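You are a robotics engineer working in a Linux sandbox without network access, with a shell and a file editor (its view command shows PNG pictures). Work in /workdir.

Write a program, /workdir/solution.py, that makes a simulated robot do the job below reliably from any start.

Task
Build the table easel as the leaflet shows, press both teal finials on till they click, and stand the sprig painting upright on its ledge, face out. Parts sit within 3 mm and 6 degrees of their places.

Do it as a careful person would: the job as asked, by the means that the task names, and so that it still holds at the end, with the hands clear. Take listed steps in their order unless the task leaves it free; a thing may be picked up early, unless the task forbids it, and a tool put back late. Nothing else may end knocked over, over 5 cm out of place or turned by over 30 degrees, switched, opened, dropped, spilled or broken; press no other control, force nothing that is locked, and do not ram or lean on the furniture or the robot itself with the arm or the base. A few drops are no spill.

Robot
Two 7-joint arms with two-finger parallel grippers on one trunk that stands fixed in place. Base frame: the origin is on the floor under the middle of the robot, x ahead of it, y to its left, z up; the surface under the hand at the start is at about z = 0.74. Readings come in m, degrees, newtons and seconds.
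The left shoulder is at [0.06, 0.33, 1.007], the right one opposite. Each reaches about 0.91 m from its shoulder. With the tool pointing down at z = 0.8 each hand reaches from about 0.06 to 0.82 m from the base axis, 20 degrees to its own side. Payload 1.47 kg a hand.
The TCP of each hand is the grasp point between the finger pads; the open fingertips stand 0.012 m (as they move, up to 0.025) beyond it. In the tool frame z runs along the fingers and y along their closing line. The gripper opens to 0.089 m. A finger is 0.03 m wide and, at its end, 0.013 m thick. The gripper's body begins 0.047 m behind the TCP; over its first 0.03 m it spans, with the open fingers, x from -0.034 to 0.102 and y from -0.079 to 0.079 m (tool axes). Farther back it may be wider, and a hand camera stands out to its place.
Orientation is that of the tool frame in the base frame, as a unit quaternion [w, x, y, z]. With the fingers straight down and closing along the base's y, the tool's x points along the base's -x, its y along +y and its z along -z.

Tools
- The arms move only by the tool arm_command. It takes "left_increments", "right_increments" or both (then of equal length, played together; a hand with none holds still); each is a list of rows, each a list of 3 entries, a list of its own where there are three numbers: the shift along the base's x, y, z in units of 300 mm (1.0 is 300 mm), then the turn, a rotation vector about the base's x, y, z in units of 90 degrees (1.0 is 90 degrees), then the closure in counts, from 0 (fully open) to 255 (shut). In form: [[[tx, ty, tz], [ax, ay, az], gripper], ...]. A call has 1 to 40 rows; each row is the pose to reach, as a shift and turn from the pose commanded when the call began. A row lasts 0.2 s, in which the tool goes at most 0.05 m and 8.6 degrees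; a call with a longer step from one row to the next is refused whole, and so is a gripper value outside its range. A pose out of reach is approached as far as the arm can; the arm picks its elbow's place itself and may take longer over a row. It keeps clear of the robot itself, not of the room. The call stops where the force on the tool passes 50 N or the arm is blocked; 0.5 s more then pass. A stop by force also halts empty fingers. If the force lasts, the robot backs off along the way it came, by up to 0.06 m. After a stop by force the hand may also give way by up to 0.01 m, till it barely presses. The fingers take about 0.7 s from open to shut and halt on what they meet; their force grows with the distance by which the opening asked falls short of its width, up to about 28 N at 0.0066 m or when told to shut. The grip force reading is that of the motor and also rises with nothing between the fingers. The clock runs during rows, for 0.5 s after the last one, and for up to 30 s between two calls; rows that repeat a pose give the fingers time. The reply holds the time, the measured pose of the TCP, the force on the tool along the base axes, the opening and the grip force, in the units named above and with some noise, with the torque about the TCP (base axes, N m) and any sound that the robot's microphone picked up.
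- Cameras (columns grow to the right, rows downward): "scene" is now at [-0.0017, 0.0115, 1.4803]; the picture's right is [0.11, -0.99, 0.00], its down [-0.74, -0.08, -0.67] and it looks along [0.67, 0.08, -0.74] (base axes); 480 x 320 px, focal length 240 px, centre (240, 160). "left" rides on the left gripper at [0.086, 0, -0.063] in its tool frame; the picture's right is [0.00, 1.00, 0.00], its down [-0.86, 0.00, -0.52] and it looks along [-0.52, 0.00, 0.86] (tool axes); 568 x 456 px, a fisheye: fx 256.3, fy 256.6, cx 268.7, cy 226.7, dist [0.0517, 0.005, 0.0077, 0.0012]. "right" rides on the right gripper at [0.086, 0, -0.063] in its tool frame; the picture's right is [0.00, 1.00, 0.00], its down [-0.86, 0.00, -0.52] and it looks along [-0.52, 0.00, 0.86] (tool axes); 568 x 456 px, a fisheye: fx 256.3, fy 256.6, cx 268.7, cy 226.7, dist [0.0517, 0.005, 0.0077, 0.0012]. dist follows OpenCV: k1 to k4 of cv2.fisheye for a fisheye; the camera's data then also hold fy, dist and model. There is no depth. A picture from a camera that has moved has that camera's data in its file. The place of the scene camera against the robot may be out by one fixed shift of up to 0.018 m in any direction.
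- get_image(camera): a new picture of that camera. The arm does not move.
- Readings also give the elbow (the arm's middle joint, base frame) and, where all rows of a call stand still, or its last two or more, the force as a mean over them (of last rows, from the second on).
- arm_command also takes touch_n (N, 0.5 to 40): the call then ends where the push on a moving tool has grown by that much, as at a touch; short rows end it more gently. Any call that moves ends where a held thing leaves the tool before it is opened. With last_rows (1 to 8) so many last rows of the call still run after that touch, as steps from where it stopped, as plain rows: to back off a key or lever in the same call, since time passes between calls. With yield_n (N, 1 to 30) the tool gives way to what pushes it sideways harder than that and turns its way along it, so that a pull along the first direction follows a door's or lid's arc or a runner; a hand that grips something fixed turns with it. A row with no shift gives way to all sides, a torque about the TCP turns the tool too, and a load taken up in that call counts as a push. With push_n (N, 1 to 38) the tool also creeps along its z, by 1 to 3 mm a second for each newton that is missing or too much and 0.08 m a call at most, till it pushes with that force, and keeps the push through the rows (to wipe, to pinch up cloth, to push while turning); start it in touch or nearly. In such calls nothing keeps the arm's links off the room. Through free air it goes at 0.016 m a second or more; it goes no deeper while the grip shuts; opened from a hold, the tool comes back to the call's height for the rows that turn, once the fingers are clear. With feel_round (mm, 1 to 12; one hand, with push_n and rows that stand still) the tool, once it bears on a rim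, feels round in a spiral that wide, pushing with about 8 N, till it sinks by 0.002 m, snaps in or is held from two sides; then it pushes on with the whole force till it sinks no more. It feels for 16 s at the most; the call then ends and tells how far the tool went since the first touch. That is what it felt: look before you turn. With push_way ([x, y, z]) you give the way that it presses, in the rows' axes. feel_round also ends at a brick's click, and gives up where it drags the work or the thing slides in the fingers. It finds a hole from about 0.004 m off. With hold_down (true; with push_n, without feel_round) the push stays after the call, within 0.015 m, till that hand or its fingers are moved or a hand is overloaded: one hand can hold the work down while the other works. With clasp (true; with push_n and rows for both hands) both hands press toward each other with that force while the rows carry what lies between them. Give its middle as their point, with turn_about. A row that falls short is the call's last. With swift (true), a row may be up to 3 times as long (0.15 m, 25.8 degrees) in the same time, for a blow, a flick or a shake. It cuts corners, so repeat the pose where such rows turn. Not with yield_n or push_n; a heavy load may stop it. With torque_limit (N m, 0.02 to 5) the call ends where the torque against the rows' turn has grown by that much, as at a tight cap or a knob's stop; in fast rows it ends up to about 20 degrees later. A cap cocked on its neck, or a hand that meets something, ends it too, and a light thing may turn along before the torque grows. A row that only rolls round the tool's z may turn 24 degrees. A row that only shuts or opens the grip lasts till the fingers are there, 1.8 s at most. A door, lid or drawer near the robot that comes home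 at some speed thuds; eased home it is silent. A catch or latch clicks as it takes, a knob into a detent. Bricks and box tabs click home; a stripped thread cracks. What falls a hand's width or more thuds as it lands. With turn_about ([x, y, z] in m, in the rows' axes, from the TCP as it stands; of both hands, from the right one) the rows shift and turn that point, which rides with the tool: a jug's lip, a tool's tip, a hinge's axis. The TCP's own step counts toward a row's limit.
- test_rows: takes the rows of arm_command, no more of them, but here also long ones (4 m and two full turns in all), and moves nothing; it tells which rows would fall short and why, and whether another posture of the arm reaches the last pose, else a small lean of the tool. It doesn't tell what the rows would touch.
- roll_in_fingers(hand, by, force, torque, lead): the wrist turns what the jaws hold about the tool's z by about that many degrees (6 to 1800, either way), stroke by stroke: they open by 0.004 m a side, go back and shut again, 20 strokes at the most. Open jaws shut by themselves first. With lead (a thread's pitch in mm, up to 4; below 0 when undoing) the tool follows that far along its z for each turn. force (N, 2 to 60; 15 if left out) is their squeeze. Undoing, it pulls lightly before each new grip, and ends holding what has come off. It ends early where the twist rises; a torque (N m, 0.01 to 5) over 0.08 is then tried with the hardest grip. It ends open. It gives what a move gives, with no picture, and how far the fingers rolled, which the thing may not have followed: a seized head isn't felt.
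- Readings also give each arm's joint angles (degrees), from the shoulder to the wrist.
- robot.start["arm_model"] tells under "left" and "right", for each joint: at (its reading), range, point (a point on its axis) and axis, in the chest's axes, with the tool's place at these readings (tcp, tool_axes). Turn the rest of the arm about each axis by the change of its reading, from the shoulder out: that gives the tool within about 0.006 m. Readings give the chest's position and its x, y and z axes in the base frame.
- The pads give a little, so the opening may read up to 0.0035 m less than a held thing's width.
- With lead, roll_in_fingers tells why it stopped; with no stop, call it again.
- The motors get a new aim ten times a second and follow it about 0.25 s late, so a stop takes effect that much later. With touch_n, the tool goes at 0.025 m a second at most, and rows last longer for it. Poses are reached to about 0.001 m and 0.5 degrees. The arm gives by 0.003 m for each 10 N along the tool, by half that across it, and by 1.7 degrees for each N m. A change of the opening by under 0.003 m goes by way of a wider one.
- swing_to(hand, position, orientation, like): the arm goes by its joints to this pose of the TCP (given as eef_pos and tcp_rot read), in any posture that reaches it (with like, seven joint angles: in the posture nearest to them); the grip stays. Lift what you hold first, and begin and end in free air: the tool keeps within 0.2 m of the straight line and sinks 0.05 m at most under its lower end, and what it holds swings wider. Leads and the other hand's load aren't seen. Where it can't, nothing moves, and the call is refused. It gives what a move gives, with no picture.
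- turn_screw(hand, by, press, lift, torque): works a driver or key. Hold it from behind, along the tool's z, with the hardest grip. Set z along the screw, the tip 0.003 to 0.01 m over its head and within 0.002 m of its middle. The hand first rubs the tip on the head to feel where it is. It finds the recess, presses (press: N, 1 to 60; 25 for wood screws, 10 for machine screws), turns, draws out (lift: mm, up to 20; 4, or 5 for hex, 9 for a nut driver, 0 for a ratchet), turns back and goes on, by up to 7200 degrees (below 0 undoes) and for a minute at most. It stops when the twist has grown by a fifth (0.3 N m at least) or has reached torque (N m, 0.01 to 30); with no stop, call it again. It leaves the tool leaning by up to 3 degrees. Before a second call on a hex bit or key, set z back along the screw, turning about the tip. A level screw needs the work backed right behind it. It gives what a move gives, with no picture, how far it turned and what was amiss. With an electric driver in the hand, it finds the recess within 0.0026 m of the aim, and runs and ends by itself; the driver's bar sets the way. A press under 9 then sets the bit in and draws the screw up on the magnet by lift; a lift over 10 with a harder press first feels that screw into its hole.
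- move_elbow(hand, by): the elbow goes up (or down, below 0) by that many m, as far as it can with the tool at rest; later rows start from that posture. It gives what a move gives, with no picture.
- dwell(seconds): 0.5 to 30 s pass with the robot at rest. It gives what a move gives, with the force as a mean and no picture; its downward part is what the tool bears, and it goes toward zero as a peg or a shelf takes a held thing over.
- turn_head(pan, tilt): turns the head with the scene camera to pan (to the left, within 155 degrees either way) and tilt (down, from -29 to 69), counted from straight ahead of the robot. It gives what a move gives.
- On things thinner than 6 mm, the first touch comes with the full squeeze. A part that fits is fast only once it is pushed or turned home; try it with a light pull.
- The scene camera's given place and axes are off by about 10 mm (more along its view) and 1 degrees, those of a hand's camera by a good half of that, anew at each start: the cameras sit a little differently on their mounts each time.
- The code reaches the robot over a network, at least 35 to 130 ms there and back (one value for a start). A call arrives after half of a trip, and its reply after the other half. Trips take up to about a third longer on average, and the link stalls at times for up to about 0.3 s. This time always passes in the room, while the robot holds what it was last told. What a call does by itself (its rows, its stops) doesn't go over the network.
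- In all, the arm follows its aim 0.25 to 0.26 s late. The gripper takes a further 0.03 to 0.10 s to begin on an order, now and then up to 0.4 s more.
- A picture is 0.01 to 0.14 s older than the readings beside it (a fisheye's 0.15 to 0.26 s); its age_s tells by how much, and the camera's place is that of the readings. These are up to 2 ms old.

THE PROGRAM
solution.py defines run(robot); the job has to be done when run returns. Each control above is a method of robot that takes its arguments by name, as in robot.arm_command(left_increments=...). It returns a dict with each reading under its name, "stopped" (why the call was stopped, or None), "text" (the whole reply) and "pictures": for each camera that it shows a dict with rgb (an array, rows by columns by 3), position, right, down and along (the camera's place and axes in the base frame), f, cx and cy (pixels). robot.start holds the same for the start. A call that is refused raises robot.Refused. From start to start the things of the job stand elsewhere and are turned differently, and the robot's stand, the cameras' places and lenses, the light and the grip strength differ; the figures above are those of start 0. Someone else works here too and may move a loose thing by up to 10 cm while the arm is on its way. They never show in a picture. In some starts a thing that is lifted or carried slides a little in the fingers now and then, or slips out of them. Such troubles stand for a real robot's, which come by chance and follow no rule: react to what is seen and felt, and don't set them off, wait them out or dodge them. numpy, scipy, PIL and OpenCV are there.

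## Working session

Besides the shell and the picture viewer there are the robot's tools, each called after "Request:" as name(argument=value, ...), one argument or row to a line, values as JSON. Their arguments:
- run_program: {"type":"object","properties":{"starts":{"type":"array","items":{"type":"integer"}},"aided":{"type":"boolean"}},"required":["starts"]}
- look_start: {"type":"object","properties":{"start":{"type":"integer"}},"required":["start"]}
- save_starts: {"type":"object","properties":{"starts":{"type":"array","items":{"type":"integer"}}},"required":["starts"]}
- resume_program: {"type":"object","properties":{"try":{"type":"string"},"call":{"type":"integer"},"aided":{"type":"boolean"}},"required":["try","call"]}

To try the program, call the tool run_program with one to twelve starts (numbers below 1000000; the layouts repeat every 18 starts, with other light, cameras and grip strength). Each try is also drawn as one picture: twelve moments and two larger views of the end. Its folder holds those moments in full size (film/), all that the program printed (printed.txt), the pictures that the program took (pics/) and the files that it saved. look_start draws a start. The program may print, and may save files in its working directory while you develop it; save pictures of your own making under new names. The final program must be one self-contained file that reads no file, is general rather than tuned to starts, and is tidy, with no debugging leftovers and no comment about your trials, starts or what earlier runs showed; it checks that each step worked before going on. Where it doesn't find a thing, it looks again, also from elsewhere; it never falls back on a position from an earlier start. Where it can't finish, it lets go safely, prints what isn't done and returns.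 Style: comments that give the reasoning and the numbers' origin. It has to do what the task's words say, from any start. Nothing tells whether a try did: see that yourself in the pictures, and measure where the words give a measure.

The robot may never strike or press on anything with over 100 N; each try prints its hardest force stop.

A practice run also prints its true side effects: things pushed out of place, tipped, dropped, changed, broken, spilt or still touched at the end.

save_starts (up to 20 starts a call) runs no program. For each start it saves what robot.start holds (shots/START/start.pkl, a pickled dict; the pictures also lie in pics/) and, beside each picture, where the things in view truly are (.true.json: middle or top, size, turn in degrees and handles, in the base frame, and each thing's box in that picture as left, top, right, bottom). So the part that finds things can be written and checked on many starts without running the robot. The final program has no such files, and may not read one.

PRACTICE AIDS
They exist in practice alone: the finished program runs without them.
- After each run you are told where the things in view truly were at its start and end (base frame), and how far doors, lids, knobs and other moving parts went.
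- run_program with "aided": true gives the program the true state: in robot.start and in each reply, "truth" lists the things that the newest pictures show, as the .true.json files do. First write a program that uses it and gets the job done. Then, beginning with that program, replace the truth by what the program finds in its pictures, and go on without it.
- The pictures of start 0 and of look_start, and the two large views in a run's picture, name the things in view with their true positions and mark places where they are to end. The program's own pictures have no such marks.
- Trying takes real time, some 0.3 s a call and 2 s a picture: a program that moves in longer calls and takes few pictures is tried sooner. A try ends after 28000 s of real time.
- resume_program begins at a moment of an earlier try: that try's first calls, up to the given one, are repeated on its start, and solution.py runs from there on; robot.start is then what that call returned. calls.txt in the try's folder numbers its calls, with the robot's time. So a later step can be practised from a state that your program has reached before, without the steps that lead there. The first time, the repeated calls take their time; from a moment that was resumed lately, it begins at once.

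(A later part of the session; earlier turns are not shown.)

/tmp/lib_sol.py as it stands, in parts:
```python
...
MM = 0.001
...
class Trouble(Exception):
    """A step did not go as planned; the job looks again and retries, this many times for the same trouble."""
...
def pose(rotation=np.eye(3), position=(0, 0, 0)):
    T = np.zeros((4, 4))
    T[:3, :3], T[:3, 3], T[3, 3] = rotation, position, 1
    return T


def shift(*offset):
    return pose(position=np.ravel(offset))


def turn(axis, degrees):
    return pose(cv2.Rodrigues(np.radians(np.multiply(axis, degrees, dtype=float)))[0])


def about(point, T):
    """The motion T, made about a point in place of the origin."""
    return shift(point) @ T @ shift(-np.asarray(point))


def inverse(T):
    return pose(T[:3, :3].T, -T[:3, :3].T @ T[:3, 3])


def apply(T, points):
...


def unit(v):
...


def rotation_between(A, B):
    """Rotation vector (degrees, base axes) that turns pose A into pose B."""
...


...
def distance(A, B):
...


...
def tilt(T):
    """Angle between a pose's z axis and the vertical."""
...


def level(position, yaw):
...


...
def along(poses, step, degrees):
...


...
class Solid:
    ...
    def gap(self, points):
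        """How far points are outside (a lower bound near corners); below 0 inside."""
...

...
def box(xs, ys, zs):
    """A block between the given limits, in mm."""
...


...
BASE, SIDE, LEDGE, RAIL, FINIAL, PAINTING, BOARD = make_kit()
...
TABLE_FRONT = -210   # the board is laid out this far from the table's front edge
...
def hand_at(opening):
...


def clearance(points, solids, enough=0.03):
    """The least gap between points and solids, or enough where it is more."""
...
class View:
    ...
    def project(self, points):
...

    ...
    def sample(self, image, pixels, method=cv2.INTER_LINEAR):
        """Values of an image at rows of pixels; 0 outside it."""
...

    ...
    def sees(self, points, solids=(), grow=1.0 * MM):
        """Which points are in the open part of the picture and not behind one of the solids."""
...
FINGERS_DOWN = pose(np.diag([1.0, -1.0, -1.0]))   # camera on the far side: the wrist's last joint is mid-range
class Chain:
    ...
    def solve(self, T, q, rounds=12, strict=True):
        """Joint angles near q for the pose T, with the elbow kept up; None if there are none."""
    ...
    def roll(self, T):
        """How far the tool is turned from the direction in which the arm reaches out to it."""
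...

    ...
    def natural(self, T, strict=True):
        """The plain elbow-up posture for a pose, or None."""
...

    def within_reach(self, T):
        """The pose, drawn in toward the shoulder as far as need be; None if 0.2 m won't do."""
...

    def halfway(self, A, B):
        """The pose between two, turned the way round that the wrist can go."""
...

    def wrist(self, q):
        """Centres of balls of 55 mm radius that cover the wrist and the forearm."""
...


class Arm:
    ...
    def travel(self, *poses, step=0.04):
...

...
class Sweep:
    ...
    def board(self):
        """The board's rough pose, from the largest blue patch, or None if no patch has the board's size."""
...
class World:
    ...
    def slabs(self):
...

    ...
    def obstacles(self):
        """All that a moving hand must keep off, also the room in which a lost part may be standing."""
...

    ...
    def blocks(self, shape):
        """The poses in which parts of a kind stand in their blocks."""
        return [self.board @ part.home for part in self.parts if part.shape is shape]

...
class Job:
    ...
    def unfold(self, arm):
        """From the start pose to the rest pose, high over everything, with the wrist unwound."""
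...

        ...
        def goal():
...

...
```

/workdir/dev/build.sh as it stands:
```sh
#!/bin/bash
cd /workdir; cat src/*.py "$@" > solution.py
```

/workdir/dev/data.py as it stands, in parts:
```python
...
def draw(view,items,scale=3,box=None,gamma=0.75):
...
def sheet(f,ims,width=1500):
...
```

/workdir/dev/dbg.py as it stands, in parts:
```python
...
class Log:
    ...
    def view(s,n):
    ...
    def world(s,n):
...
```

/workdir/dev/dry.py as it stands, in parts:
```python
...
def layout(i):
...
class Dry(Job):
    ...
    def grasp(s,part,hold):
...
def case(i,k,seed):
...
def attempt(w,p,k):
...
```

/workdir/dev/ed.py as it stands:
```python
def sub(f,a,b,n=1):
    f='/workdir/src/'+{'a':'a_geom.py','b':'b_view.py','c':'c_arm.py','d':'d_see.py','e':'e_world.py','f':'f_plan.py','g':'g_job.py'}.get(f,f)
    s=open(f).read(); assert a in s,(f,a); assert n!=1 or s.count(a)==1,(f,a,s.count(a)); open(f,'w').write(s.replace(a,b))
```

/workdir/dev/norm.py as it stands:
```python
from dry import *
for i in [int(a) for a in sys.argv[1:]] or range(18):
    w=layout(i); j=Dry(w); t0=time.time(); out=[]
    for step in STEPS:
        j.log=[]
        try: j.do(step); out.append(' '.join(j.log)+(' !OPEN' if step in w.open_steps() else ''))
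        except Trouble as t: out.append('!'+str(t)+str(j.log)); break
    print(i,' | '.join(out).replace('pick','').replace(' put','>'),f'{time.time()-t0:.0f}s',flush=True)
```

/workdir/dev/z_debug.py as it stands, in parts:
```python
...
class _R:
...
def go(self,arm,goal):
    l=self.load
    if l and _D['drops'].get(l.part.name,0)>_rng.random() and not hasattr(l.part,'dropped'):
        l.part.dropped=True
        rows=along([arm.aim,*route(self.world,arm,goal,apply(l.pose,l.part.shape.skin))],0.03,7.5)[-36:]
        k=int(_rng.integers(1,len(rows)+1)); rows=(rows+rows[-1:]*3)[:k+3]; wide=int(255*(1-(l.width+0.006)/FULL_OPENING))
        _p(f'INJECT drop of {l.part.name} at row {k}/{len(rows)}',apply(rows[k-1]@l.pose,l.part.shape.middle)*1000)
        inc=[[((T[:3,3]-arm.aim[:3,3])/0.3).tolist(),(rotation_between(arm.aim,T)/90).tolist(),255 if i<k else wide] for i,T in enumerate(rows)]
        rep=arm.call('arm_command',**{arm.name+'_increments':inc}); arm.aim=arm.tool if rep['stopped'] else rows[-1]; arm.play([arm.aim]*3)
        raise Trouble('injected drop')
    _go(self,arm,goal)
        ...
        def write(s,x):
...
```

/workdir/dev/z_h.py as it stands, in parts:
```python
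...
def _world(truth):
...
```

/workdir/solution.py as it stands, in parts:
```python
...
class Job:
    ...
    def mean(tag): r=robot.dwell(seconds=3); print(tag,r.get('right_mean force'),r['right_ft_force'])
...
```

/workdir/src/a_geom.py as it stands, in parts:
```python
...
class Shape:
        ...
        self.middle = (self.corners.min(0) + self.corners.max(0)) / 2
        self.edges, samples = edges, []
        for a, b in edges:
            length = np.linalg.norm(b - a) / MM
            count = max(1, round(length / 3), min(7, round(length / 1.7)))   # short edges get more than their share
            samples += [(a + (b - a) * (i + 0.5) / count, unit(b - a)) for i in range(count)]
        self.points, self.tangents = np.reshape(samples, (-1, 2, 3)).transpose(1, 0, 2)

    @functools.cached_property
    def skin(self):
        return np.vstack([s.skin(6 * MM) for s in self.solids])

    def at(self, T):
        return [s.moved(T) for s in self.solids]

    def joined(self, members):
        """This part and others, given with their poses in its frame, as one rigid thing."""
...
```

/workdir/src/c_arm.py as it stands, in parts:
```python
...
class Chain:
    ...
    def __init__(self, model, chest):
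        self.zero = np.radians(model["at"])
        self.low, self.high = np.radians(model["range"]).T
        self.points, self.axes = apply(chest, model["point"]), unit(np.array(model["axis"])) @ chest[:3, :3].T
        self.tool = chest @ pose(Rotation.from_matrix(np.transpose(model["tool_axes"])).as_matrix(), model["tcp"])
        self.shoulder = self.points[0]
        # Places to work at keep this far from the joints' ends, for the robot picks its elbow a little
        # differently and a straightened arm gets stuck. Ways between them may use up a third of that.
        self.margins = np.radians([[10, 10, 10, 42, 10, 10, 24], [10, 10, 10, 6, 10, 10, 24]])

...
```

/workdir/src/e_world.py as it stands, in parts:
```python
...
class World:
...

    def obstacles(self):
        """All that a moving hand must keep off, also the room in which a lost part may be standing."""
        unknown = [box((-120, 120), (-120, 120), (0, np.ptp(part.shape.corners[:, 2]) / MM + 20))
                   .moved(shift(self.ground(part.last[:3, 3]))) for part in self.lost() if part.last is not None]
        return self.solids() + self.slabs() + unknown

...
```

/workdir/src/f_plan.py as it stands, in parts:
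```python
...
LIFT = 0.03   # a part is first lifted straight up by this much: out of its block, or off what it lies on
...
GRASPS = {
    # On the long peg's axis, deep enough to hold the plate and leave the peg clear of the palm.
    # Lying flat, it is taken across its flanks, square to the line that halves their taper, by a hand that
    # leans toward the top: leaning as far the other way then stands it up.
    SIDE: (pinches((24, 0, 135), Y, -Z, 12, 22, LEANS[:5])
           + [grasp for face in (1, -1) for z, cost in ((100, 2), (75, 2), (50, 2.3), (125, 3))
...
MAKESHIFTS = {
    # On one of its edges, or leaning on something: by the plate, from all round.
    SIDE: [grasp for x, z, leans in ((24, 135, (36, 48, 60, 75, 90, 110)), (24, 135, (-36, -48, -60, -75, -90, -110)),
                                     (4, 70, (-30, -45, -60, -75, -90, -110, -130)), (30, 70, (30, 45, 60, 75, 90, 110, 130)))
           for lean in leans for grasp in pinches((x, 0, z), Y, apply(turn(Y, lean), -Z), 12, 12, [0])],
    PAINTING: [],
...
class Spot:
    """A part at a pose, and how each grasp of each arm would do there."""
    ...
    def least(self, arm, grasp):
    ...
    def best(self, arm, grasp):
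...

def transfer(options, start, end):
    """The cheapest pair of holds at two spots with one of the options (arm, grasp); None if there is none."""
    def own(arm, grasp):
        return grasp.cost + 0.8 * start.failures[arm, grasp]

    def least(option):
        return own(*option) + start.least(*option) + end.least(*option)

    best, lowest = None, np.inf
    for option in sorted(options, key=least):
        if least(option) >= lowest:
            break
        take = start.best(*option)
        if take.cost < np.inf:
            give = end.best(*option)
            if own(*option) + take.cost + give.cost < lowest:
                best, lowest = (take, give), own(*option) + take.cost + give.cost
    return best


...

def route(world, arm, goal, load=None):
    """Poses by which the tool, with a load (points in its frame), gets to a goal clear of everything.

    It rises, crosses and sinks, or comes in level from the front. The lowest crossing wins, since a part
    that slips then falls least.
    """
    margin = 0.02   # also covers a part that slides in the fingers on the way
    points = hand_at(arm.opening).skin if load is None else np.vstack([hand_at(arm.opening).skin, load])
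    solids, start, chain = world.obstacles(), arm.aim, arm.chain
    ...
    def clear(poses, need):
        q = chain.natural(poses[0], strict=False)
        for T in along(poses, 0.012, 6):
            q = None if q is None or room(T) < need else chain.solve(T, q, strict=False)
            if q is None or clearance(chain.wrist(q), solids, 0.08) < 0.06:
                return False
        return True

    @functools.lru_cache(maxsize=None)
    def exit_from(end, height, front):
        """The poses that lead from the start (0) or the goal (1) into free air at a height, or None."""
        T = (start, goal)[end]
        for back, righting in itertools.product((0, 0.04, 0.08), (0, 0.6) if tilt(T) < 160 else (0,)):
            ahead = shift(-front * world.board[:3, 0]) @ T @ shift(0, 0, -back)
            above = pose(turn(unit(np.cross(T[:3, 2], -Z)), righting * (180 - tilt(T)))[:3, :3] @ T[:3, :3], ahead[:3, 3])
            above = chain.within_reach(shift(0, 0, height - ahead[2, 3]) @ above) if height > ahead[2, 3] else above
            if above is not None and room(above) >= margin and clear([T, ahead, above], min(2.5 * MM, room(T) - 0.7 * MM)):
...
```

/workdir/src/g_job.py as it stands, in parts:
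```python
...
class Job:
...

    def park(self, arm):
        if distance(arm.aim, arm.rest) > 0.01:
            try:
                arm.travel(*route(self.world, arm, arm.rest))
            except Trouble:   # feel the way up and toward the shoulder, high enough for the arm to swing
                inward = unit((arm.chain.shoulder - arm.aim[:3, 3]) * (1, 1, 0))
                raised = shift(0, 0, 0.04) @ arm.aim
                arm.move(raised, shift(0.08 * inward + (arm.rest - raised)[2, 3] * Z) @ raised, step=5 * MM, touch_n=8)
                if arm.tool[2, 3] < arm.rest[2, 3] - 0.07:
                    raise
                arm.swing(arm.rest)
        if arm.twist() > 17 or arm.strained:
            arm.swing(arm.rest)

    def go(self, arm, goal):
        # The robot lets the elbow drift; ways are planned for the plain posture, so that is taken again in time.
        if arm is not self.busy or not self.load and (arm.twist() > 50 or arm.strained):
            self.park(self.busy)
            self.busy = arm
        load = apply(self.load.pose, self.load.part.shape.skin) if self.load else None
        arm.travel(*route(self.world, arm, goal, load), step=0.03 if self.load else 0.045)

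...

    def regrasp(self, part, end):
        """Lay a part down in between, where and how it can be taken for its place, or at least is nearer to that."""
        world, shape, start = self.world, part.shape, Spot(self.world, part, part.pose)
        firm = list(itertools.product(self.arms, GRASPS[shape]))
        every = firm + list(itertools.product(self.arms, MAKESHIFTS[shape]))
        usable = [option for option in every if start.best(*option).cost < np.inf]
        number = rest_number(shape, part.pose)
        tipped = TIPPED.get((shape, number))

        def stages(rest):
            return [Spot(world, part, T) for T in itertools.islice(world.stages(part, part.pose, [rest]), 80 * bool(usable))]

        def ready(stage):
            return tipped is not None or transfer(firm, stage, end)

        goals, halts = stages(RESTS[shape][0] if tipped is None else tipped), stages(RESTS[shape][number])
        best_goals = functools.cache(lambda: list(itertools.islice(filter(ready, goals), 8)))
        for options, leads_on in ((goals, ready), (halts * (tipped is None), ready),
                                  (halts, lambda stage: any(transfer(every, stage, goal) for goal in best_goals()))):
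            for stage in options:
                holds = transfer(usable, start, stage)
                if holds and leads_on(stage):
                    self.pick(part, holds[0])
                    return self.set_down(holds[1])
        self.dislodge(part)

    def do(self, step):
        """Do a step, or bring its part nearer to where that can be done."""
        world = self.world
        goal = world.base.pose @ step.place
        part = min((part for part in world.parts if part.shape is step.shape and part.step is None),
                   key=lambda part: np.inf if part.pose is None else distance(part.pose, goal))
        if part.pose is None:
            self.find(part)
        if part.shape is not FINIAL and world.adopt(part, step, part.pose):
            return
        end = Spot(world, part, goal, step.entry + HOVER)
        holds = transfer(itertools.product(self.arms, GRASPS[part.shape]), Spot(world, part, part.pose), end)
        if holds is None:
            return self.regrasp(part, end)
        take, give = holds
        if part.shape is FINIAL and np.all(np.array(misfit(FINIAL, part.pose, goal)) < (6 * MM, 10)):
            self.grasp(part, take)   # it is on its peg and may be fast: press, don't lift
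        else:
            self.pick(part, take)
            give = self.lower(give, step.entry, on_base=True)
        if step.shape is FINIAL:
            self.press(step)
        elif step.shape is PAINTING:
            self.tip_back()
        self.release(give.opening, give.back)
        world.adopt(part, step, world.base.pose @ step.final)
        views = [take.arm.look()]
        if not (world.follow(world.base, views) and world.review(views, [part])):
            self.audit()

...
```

```bash
cd /workdir/dev; python3 - <<'E'
from ed import sub
sub('e','''        return [self.board @ part.home for part in self.parts if part.shape is shape]''','''        return [self.board @ part.home @ turn(Z, half) for part in self.parts if part.shape is shape for half in (0, 180)]''')
E
cat > /tmp/d2.py <<'E'
import sys; sys.path.insert(0,'/workdir/dev')
from dry import *
import lib_sol as S
r0=route
def rt(world,arm,goal,load=None):
    try: return r0(world,arm,goal,load)
    except Trouble:
        ch=arm.chain; pts=hand_at(arm.opening).skin
        for nm,T in (('start',arm.aim),('goal',goal)):
            q=ch.natural(T,False); print('  ',nm,(apply(inverse(world.board),T[:3,3])*1000).round(),'z',T[:3,2],'roll %.0f'%np.degrees(ch.roll(T)),None if q is None else np.degrees(q).round(),'room %.0f'%(1000*clearance(apply(T,pts),world.obstacles())),load is not None)
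        for nm,a,g in (('start->rest',arm.aim,arm.rest),('rest->goal',arm.rest,goal)):
            old=arm.aim; arm.aim=a
            try: r0(world,arm,g,load); print('  ',nm,'ok')
            except Trouble: print('  ',nm,'fails')
            arm.aim=old
        raise
S.route=rt
for i,k,seed in ((8,3,0),(0,5,0),(1,5,1),(0,0,0),(1,0,0),(2,0,0),(6,0,0)):
    w,p=case(i,k,seed); print(i,k,seed,attempt(w,p,k),flush=True)
E
python3 /tmp/d2.py
```

```text
   start [  61. -140.   68.] z [ 0.55  0.59 -0.59] roll -74 None room 14 False
   goal [105. -60.  62.] z [ 0.  0. -1.] roll -55 [ 35.  46.   0.  77.   0.  57. -55.] room 24 False
   start->rest fails
   rest->goal ok
8 3 0 ('the right arm has no clear way', ['pick36', 'put54', 'ttip'])
   start [-36. 360.  57.] z [ 0.82  0.   -0.57] roll 13 [  -8.   22.   -7.  128.  149.   28. -159.] room 23 False
   goal [ 19. 360.  74.] z [-0.  0. -1.] roll 12 [-12.  37.  -0.  90.   0.  53. -12.] room 20 False
   start->rest fails
   rest->goal ok
0 5 0 ('the left arm has no clear way', ['pick0', 'put55', 'ttip'])
   start [ 107. -134.   72.] z [ 0.06  0.31 -0.95] roll -19 [ 19.  49.   3.  72.  18.  50. -33.] room 23 False
   goal [ 84. -99.  66.] z [ 0.3  -0.3  -0.91] roll -107 [ 37.  53.  -3.  66. -26.  59. -86.] room 7 False
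   start->rest ok
   rest->goal fails
1 5 1 ('the right arm has no clear way', ['pick18', 'put18'])
0 0 0 ('loop', ['push', 'push', 'push', 'push', 'push', 'push', 'push'])
1 0 0 ('ok', ['pick60', 'put60', 'pick24', 'put24'])
2 0 0 ('the side cannot be taken where it lies', ['push'])
6 0 0 ('loop', ['push', 'push', 'push', 'push', 'push', 'push', 'push'])
```

```bash
cd /workdir/dev; python3 - <<'E'
from ed import sub
sub('c','''        self.low, self.high = np.radians(model["range"]).T
''','''        self.low, self.high = np.radians(model["range"]).T
        self.low[4], self.high[4] = np.radians([-115, 115])   # farther round, the wrist has flipped and can't get back
''')
s=open('/workdir/src/f_plan.py').read(); i=s.index('def route(')
s=s[:i]+'''def route(world, chain, start, goal, points, part=None):
    """Poses by which a tool gets from start to goal with its points clear of everything but a part, or None.

    It rises, crosses and sinks, or comes in level from the front. The lowest crossing wins, since a part
    that slips then falls least.
    """
    margin = 0.02   # also covers a part that slides in the fingers on the way
    solids = world.obstacles(part)

    def room(T):
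        return clearance(apply(T, points), solids, margin)

    def clear(poses, need):
        way = along(poses, 0.012, 6)
        q = chain.natural(poses[0], strict=False)
        if q is None:   # a leaning hand's posture is more surely found from the upright end
            way, q = way[::-1], chain.natural(poses[-1], strict=False)
        for T in way:
            q = None if q is None or room(T) < need else chain.solve(T, q, strict=False)
            if q is None or clearance(chain.wrist(q), solids, 0.08) < 0.06:
                return False
        return True

    @functools.cache
    def exit_from(end, height, front):
        """The poses that lead from the start (0) or the goal (1) into free air at a height, or None."""
        T = (start, goal)[end]
        for back, righting in itertools.product((0, 0.04, 0.08), (0, 0.6) if tilt(T) < 160 else (0,)):
            ahead = shift(-front * world.board[:3, 0]) @ T @ shift(0, 0, -back)
            above = about(ahead[:3, 3], turn(unit(np.cross(T[:3, 2], -Z)), righting * (180 - tilt(T)))) @ ahead
            if height > ahead[2, 3]:
                above = chain.within_reach(shift(0, 0, height - ahead[2, 3]) @ above)
            need = min(2.5 * MM, room(T) - 0.7 * MM)
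            if above is not None and room(above) >= margin and clear([T, ahead, above], need):
                return ahead, above
        return None

    def cost(option):
        height, detour, front = option
        first, last = (apply(inverse(world.table), T[:3, 3])[0] for T in (start, goal))
        foremost = min(last - front, (first + last - front) / 2 + detour[0])
        brink = max(TABLE_FRONT * MM + 0.13 - foremost, 0) * bool(part)   # what fell off the table would be lost
        return height + 0.35 * np.hypot(*detour) + 0.5 * front + 1.5 * brink

    floor = min(start[2, 3], goal[2, 3])
    detours = [(0.0, 0.0)] + [(x, y) for x in (-0.2, -0.1, 0, 0.1) for y in (-0.14, 0, 0.14) if x or y]
    options = itertools.product(np.arange(floor, max(floor, 1.1) + 0.01, 0.02), detours, (0, 0.04, 0.07, 0.1))
    for height, detour, front in sorted(options, key=cost):
        first, last = exit_from(0, height, 0), exit_from(1, height, front)
        if first and last:
            middle = chain.halfway(first[1], last[1])
            middle[:2, 3] += detour
            if room(middle) >= margin and clear([first[1], middle, last[1]], margin):
                return [*first, middle, *last[::-1], goal]
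    return None


def passable(world, part, take, give, rise):
    """Whether there are ways to a hold, on with the part to another, and away again. What fails is struck out."""
    arm, hand = take.arm, hand_at(take.opening).skin
    laden = np.vstack([hand, apply(inverse(take.grasp.pose), part.shape.skin)])
    for hold, *leg in ((take, arm.rest, take.tool @ shift(0, 0, -take.back), hand),
                       (give, give.tool @ shift(0, 0, -give.back), arm.rest, hand, part),
                       (give, shift(0, 0, LIFT) @ take.tool, shift(0, 0, rise) @ give.tool, laden, part)):
        if not route(world, arm.chain, *leg):
            hold.cost = np.inf
            return False
    return True
'''
open('/workdir/src/f_plan.py','w').write(s)
sub('e','''    def obstacles(self):''','''    def obstacles(self, *but):''')
sub('e','return self.solids() + self.slabs() + unknown','return self.solids(*but) + self.slabs() + unknown')
sub('g','''    def park(self, arm):
        if distance(arm.aim, arm.rest) > 0.01:
            try:
                arm.travel(*route(self.world, arm, arm.rest))
''','''    def way_to(self, arm, goal):
        points, load = hand_at(arm.opening).skin, self.load
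        if load:
            points = np.vstack([points, apply(load.pose, load.part.shape.skin)])
        poses = route(self.world, arm.chain, arm.aim, goal, points, load and load.part)
        if not poses:
            raise Trouble(f"the {arm.name} arm has no clear way")
        return poses

    def park(self, arm):
        if distance(arm.aim, arm.rest) > 0.01:
            try:
                arm.travel(*self.way_to(arm, arm.rest))
''')
sub('g','''        load = apply(self.load.pose, self.load.part.shape.skin) if self.load else None
        arm.travel(*route(self.world, arm, goal, load), step=0.03 if self.load else 0.045)''','''        arm.travel(*self.way_to(arm, goal), step=0.03 if self.load else 0.045)''')
sub('g','''    def regrasp(self, part, end):''','''    def plan(self, part, options, start, end, rise):
        """The best holds for taking a part from one spot to another for which there are also ways, or None."""
        for _ in range(6):
            holds = transfer(options, start, end)
            if holds is None or passable(self.world, part, *holds, rise):
                return holds
        return None

    def regrasp(self, part, end):''')
sub('g','''                holds = transfer(usable, start, stage)
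                if holds and leads_on(stage):
''','''                holds = transfer(usable, start, stage) and leads_on(stage) and self.plan(part, usable, start, stage, LIFT)
                if holds:
''')
sub('g','''        holds = transfer(itertools.product(self.arms, GRASPS[part.shape]), Spot(world, part, part.pose), end)
''','''        firm = list(itertools.product(self.arms, GRASPS[part.shape]))
        holds = self.plan(part, firm, Spot(world, part, part.pose), end, end.rise)
''')
sub('g','self.plan(part, usable, start, stage, LIFT)','self.plan(part, usable, start, stage)')
sub('g','Spot(world, part, part.pose), end, end.rise)','Spot(world, part, part.pose), end)')
sub('g','start, end, rise):','start, end):')
sub('g','*holds, rise):','*holds, end.rise):')
sub('g','functools.cache(lambda','functools.cache(lambda')
sub('a','@functools.lru_cache(maxsize=None)','@functools.cache')
sub('../dev/z_debug.py',"route(self.world,arm,goal,apply(l.pose,l.part.shape.skin))","self.way_to(arm,goal)")
E
cat > /tmp/d2.py <<'E'
import sys; sys.path.insert(0,'/workdir/dev')
from dry import *
for i,k,seed in ((8,3,0),(0,5,0),(1,5,1)):
    t0=time.time(); w,p=case(i,k,seed); print(i,k,seed,attempt(w,p,k),time.time()-t0,flush=True)
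for i,k,seed in ((0,0,0),(6,0,0),(2,0,0)):
    w,p=case(i,k,seed); j=Dry(w); st=Spot(w,p,p.pose); every=list(itertools.product(j.arms,MAKESHIFTS[p.shape]))
    print(p.pose[:3,:3].round(2).tolist())
    us=[o for o in every if st.best(*o).cost<np.inf]; print([(a.name[0],int(np.degrees(np.arctan2(-g.pose[0,2],-g.pose[2,2])))) for a,g in us])
    for T in w.blocks(SIDE):
        s=Spot(w,p,T); print('   ',sorted({(a.name[0],int(np.degrees(np.arctan2(-g.pose[0,2],-g.pose[2,2])))) for a,g in every if s.best(a,g).cost<np.inf}))
E
python3 /tmp/d2.py; timeout 400 python3 norm.py
```

```text
8 3 0 ('ok', ['pick36', 'put54', 'ttip', 'pick0', 'put0']) 29.029427766799927
0 5 0 ('ok', ['pick0', 'put55', 'ttip', 'pick0', 'put0', 'pick25', 'put54', 'pick0', 'put0']) 39.78778624534607
1 5 1 ('ok', ['pick18', 'put18', 'pick25', 'put54', 'pick0', 'put0']) 41.973339319229126
[[-0.03, 0.91, -0.42], [0.33, 0.4, 0.85], [0.94, -0.11, -0.31]]
[('l', 48), ('l', 59), ('l', 75), ('l', 75), ('l', 90), ('l', 90), ('l', 110), ('l', 110), ('l', 59), ('l', 75), ('l', 75), ('l', 90), ('l', 90), ('l', 110), ('l', 110)]
    [('l', -59), ('l', -48), ('l', -45), ('l', -36), ('r', -59), ('r', -45)]
    [('l', 36), ('l', 48), ('l', 59), ('r', 45), ('r', 48), ('r', 59)]
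    [('l', -59), ('l', -48), ('l', -45), ('l', -36), ('l', -29), ('r', -48), ('r', -45), ('r', -36), ('r', -29)]
    [('l', 36), ('l', 45), ('l', 48), ('l', 59), ('r', 36), ('r', 48)]
[[0.28, 0.88, 0.38], [0.32, -0.46, 0.83], [0.91, -0.11, -0.41]]
[('l', 110), ('l', 110), ('l', 75), ('l', 75), ('l', 90), ('l', 90), ('l', 110), ('l', 110), ('l', 130), ('l', 130), ('r', 110), ('r', 110), ('r', 130), ('r', 130)]
    [('l', -48), ('l', -36), ('l', 36), ('r', -59), ('r', -48), ('r', -45), ('r', -36), ('r', -29)]
    [('l', -48), ('l', -45), ('l', -36), ('l', -29), ('l', 36), ('r', 36), ('r', 45), ('r', 48), ('r', 59)]
    [('l', -59), ('l', -48), ('l', -45), ('l', -36), ('l', -29), ('r', -48), ('r', -45), ('r', -36), ('r', -29)]
    [('l', 36), ('l', 45), ('l', 48), ('l', 59), ('r', 36), ('r', 45), ('r', 48)]
[[0.24, 0.59, 0.77], [0.18, -0.81, 0.56], [0.95, 0.01, -0.3]]
[('l', 110), ('l', 110), ('l', 59), ('l', 75), ('l', 90), ('l', 110), ('l', 110), ('l', 130), ('l', 130), ('r', 130), ('r', 130)]
    [('l', -36), ('l', 36), ('r', -59), ('r', -45)]
    [('l', -48), ('l', -45), ('l', -36), ('l', -29), ('l', 36), ('r', 45), ('r', 48), ('r', 59)]
    [('l', -59), ('l', -48), ('l', -45), ('l', -36), ('l', -29), ('r', -48), ('r', -45), ('r', -36), ('r', -29)]
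    [('l', 36), ('l', 45), ('l', 48), ('l', 59), ('r', 36), ('r', 45), ('r', 48), ('r', 59)]
0 0>0 | 0>0 | 0>0 | 12>12 | 0>0 | 0>0 | 0>6 25s
1 0>0 | 0>0 | 0>0 | 0>0 | 0>0 | 12>12 | 0>6 37s
2 0>0 | 0>0 | 0>0 | 0>0 | 0>0 | 0>0 | 0>6 31s
3 0>0 | 0>0 | 0>0 | 0>0 | 0>0 | 0>0 | 0>6 26s
4 0>0 | 0>0 | 0>0 | 0>0 | 0>0 | 0>0 | 0>6 24s
5 0>0 | 0>0 | 0>0 | 0>0 | 0>0 | 0>0 | 0>6 18s
6 0>0 | 0>0 | 0>0 | 0>0 | 0>0 | 0>0 | 0>6 25s
7 0>0 | 0>0 | 0>0 | 0>0 | 0>0 | 0>0 | 0>6 25s
8 0>0 | 0>0 | 0>0 | 0>0 | 0>0 | 0>0 | 0>6 16s
9 0>0 | 0>0 | 0>0 | 0>0 | 0>0 | 0>0 | 0>6 25s
10 0>0 | 0>0 | 0>0 | 0>0 | 0>0 | 0>0 | 0>6 27s
11 0>0 | 0>0 | 0>0 | 0>0 | 0>0 | 12>12 | 0>6 40s
12 0>0 | 0>0 | 0>0 | 0>0 | 0>0 | 0>0 | 0>6 25s
13 0>0 | 0>0 | 0>0 | 0>0 | 12>12 | 0>0 | 0>6 32s
```

```bash
cd /workdir/dev; cat > /tmp/v5.py <<'E'
import sys; sys.path.insert(0,'/workdir/dev')
from dbg import *
ims=[]
ys,zs=np.meshgrid(np.linspace(0.051,-0.051,120),np.linspace(0.102,0,120)); G=np.stack([0*ys-0.006,ys,zs],-1)
for run in ('031_start30','031_start31','031_start32','031_start34','031_start36','024_start22','024_start25'):
    L=Log(run); w=L.world(15); T=w.parts[3].pose; vs=[L.view(n) for n in range(8,15)]
    sc=[(-(unit(v.eye-apply(T,PAINTING.middle))@T[:3,0])/np.linalg.norm(v.eye-T[:3,3])**2*v.sees(apply(T,G[::10,::10].reshape(-1,3)),w.solids(w.parts[3])).mean()) for v in vs]
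    o=np.argsort(sc)[::-1][:2]; print(run,np.round(sc,1))
    for k in o[:1]: ims.append(cv2.resize(vs[k].sample(vs[k].rgb,vs[k].project(apply(T,G))),None,fx=1.6,fy=1.6))
L=Log('031_start34')
for n in (50,58,60): ims.append(draw(L.view(n),[],scale=1)[:380,60:520])
sheet('/tmp/a.png',ims,1400)
E
python3 /tmp/v5.py; cat > z_x.py <<'E'
def run(robot):
    job=Job(robot); w=job.world=_world(robot.start['truth']); import pickle
    out=[]
    for a in job.arms:
        job.unfold(a)
    for a in job.arms:
      for x in (0.26,0.32):
        for y in (-0.35,-0.2,-0.05,0.1):
          for yaw in (-45,-20,0,20,45):
            for dip in (30,45):
              for half in (0,):
                T=level((x-0.02,-y*a.sign,0.755),-yaw*a.sign)@turn(Y,-(90-dip))@FINGERS_DOWN@turn(Z,90)
                best=min((T,T@turn(Z,180)),key=lambda T:abs(a.chain.roll(T)))
                q=a.chain.natural(best)
                if q is None: continue
                up=level(best[:3,3]+(0.08,0,0.15),0)@pose(turn(unit(np.cross(best[:3,2],-Z)),90-dip)[:3,:3]@best[:3,:3])
                rows=[[((P[:3,3]-a.aim[:3,3])/0.3).tolist(),(rotation_between(a.aim,P)/90).tolist(),100] for P in (up,best@shift(0,0,-0.03),best)]
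                r=robot.test_rows(**{a.name+'_increments':rows})
                out.append((a.name,x,y,yaw,dip,best,q,r['text']))
    pickle.dump(out,open('out.pkl','wb')); print(len(out)); print(out[0][-1]); print(out[-1][-1])
E
cd ..; dev/build.sh dev/z_h.py dev/z_x.py
```

```text
031_start30 [1.8 3.1 3.9 2.  1.4 0.2 0.7]
031_start31 [1.  2.7 3.9 1.6 0.9 0.1 1.1]
031_start32 [2.4 3.5 3.9 1.4 0.7 0.  0. ]
031_start34 [1.4 2.9 3.8 1.5 0.4 0.1 0.6]
031_start36 [2.  3.5 4.3 1.5 1.1 0.  0. ]
024_start22 [1.5 3.  4.6 1.8 1.3 0.2 1. ]
024_start25 [1.9 3.2 3.3 1.2 0.1 0.  0. ]
```

View /tmp/a.png

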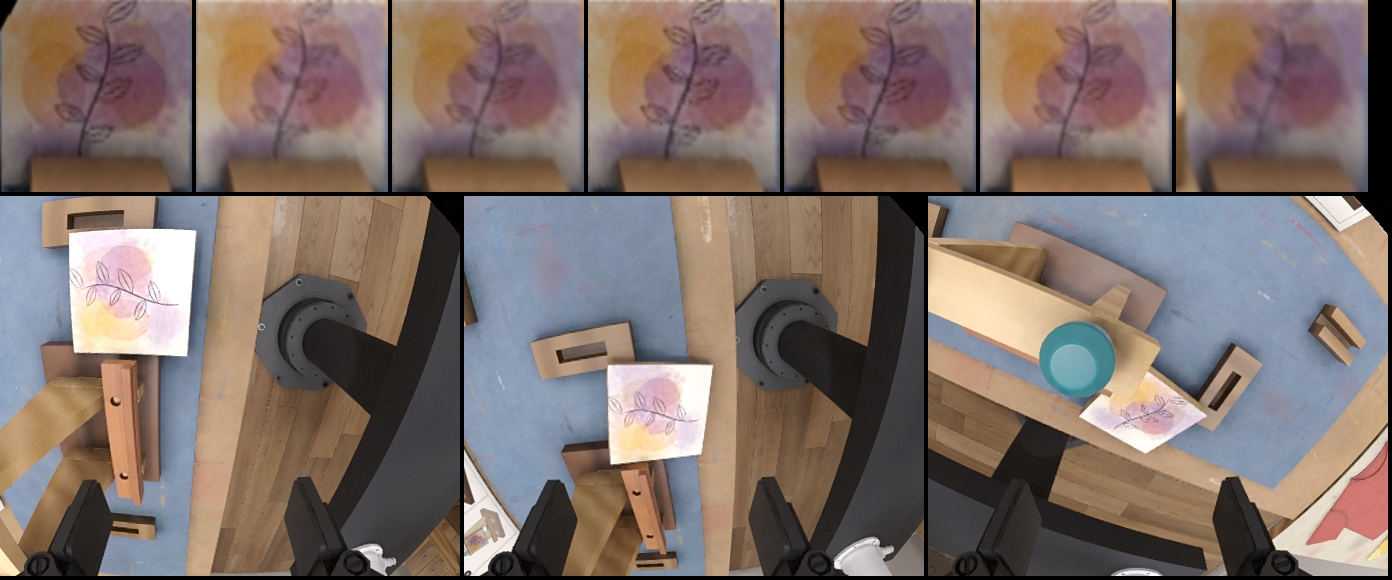

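Request:
run_program(
  starts=[33],
  aided=true,
)

```text
start 33: the program ran to its end; ended at 24 s after 88 calls; force stops 0; side effects: none; picture: runs/035_start33/film.png
truly, at the start (base frame, m): easel side middle [0.482, 0.34, 0.841], turned -90.0 degrees; easel side middle [0.482, -0.04, 0.841], turned -90.0 degrees; easel ledge middle [0.643, 0.441, 0.756], turned 118.0 degrees; easel top rail middle [0.598, 0.042, 0.752], turned 89.0 degrees; sprig painting middle [0.617, -0.13, 0.801], turned -90.0 degrees; teal finial middle [0.602, 0.32, 0.757], turned 96.0 degrees; teal finial middle [0.417, 0.026, 0.757], turned 68.0 degrees; easel base middle [0.482, 0.15, 0.755], turned -90.0 degrees; blue project board middle [0.542, 0.15, 0.754], turned -90.0 degrees; table easel leaflet middle [0.812, 0.15, 0.873], turned -90.0 degrees
truly, at the end (base frame, m): easel side middle [0.482, 0.34, 0.841], turned -90.0 degrees; easel side middle [0.482, -0.04, 0.841], turned -90.0 degrees; easel ledge middle [0.643, 0.441, 0.756], turned 118.0 degrees; easel top rail middle [0.598, 0.042, 0.752], turned 89.0 degrees; sprig painting middle [0.617, -0.13, 0.801], turned -90.0 degrees; teal finial middle [0.602, 0.32, 0.757], turned 96.0 degrees; teal finial middle [0.417, 0.026, 0.757], turned 68.0 degrees; red t-shirt middle [0.512, -0.6, 0.742]
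84
left hand would fall short: row 2, 3 (row 2: the arm would meet the robot's body; short by 0.095 m and 35.0 degrees; another posture of the arm reaches the last pose)
every row is in reach
```

```bash
cd /workdir/dev; cat > /tmp/v6.py <<'E'
import sys; sys.path.insert(0,'/workdir/dev')
from dry import *
j=Dry(layout(0)); out=pickle.load(open('/workdir/runs/035_start33/out.pkl','rb'))
rows=[]
for name,x,y,yaw,dip,T,q,txt in out:
    a=j.arms[name=='right']; W=np.vstack([a.chain.wrist(q),apply(T,hand_at(0.04).corners)]); 
    bar=box((-60,60),(-270,270),(950,1060)); g=bar.gap(W[:8]).min()
    rows.append((g,name[0],x,y,yaw,dip,(W[2]*1000).round(),(W[0]*1000).round(),txt[:110].replace('hand would fall short','')))
for r in sorted(rows,key=lambda r:r[0])[::2]: print('%.3f'%r[0],*r[1:])
E
python3 /tmp/v6.py | cut -c1-170
```

```text
-0.011 l 0.26 -0.05 45 30 [136. 259. 866.] [ 89. 201. 879.] left : row 2 (row 2: the arm would meet the robot's body; short by 0.011 m and 4.0 degree
-0.001 l 0.26 0.1 -20 30 [  59. -128.  937.] [  39. -173.  879.] left : row 2, 3 (row 2: the arm would meet the other arm; short by 0.079 m and 31.0 degre
0.002 l 0.26 0.1 0 30 [ 61. -69. 939.] [  26. -100.  879.] left : row 2, 3 (row 2: the arm would meet the robot's body; short by 0.015 m and 5.0 deg
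0.005 l 0.32 -0.05 20 30 [142. 171. 920.] [ 99. 123. 879.] every row is in reach
0.006 r 0.26 -0.05 0 30 [ 64. -63. 944.] [ 26. -50. 879.] right : row 2, 3 (row 2: the arm would meet the robot's body; short by 0.016 m and 5.0 de
0.008 l 0.26 -0.05 -20 30 [ 68.   5. 943.] [ 39. -23. 879.] left : row 2, 3 (row 2: the arm would meet the robot's body; short by 0.015 m and 5.0 deg
0.015 r 0.26 -0.2 -20 30 [  75. -139.  945.] [  39. -127.  879.] right : row 2, 3 (row 2: the arm would meet the robot's body; short by 0.015 m and 5.0 de
0.020 l 0.26 0.1 -45 30 [  88. -202.  937.] [  89. -251.  879.] left : row 2, 3 (row 2: the arm would meet the other arm; short by 0.084 m and 32.0 degre
0.020 r 0.26 0.1 20 45 [132.  18. 975.] [ 76.  40. 930.] right : row 3 (row 3: the arm would meet the robot's body; short by 0.015 m and 0.0 degre
0.020 l 0.26 0.1 20 45 [132. -18. 975.] [ 76. -40. 930.] left : row 3 (row 3: the arm would meet the robot's body; short by 0.015 m and 0.0 degree
0.020 r 0.26 0.1 0 45 [109.  56. 974.] [ 65. 100. 930.] right : row 3 (row 3: the arm would meet the robot's body; short by 0.016 m and 0.0 degre
0.020 l 0.26 -0.05 -20 45 [113.  34. 979.] [ 76. -10. 930.] left : row 3 (row 3: the arm would meet the robot's body; short by 0.015 m and 0.0 degree
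0.020 r 0.26 -0.05 0 45 [115. -78. 980.] [ 65. -50. 930.] right : row 3 (row 3: the arm would meet the robot's body; short by 0.016 m and 0.0 degre
0.020 l 0.26 -0.05 0 45 [115.  78. 980.] [ 65.  50. 930.] left : row 3 (row 3: the arm would meet the robot's body; short by 0.016 m and 0.0 degree
0.021 r 0.26 0.1 20 30 [ 81.  16. 941.] [ 39.  27. 879.] right : row 2, 3 (row 2: the arm would meet the robot's body; short by 0.015 m and 5.0 de
0.039 l 0.26 -0.05 -45 30 [101. -61. 942.] [  89. -101.  879.] left : row 2 (row 2: the arm would meet the robot's body; short by 0.011 m and 4.0 degree
0.040 l 0.32 0.1 -20 30 [ 117. -126.  936.] [  99. -173.  879.] left : row 2 (row 2: the arm would meet the other arm; short by 0.041 m and 17.0 degrees;
0.041 l 0.26 -0.2 -45 30 [112.  79. 944.] [ 89.  49. 879.] left : row 2 (row 2: the arm would meet the robot's body; short by 0.011 m and 4.0 degree
0.042 l 0.26 -0.05 45 45 [ 71. 203. 876.] [116. 173. 930.] every row is in reach
0.043 l 0.32 0.1 0 30 [120. -67. 938.] [  86. -100.  879.] every row is in reach
0.045 r 0.32 -0.05 0 30 [123. -65. 943.] [ 86. -50. 879.] every row is in reach
0.049 l 0.32 0.1 -45 30 [ 144. -200.  935.] [ 149. -251.  879.] left : row 2, 3 (row 2: the arm would meet the other arm; short by 0.055 m and 21.0 degre
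0.050 l 0.26 0.1 -45 45 [ 122. -164.  976.] [ 116. -223.  930.] left : row 2, 3 (row 2: the arm would meet the other arm; short by 0.063 m and 18.0 degre
0.053 l 0.32 -0.05 -20 30 [127.   8. 942.] [ 99. -23. 879.] every row is in reach
0.056 l 0.32 -0.2 -20 30 [134. 143. 945.] [ 99. 127. 879.] every row is in reach
0.056 l 0.26 -0.05 -45 45 [133. -19. 980.] [116. -73. 930.] every row is in reach
0.057 l 0.26 -0.2 -45 45 [140. 127. 981.] [117.  77. 929.] every row is in reach
0.065 l 0.32 0.1 -20 45 [ 159. -101.  972.] [ 136. -160.  930.] every row is in reach
0.065 r 0.32 0.1 0 45 [168.  53. 972.] [125. 100. 930.] every row is in reach
0.065 l 0.32 -0.05 0 45 [175.  80. 979.] [125.  50. 930.] every row is in reach
0.073 r 0.32 -0.05 45 45 [ 131. -203.  877.] [ 176. -173.  930.] every row is in reach
0.076 l 0.32 -0.05 -20 45 [170.  37. 978.] [136. -10. 930.] every row is in reach
0.076 l 0.32 0.1 20 45 [192. -17. 975.] [136. -40. 930.] every row is in reach
0.076 l 0.32 -0.2 -20 45 [177. 178. 981.] [136. 140. 930.] every row is in reach
0.076 l 0.32 -0.05 -45 30 [157. -59. 941.] [ 149. -101.  879.] every row is in reach
0.079 l 0.32 0.1 -45 45 [ 178. -162.  974.] [ 176. -223.  930.] left : row 2, 3 (row 2: the arm would meet the other arm; short by 0.03 m and 9.0 degrees
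0.089 l 0.32 -0.2 -45 30 [169.  82. 944.] [149.  49. 879.] every row is in reach
0.089 l 0.32 -0.05 -45 45 [189. -17. 979.] [176. -73. 930.] every row is in reach
0.104 l 0.32 -0.2 -45 45 [196. 129. 981.] [176.  77. 930.] every row is in reach
0.116 l 0.32 -0.35 45 45 [199. 422. 981.] [177. 473. 929.] every row is in reach
0.148 l 0.32 -0.35 45 30 [176. 474. 944.] [149. 501. 878.] every row is in reach
0.155 l 0.26 -0.35 45 30 [121. 480. 944.] [ 89. 501. 878.] left : row 2, 3 (row 2: the arm would meet the robot's body; short by 0.095 m and 35.0 de
```

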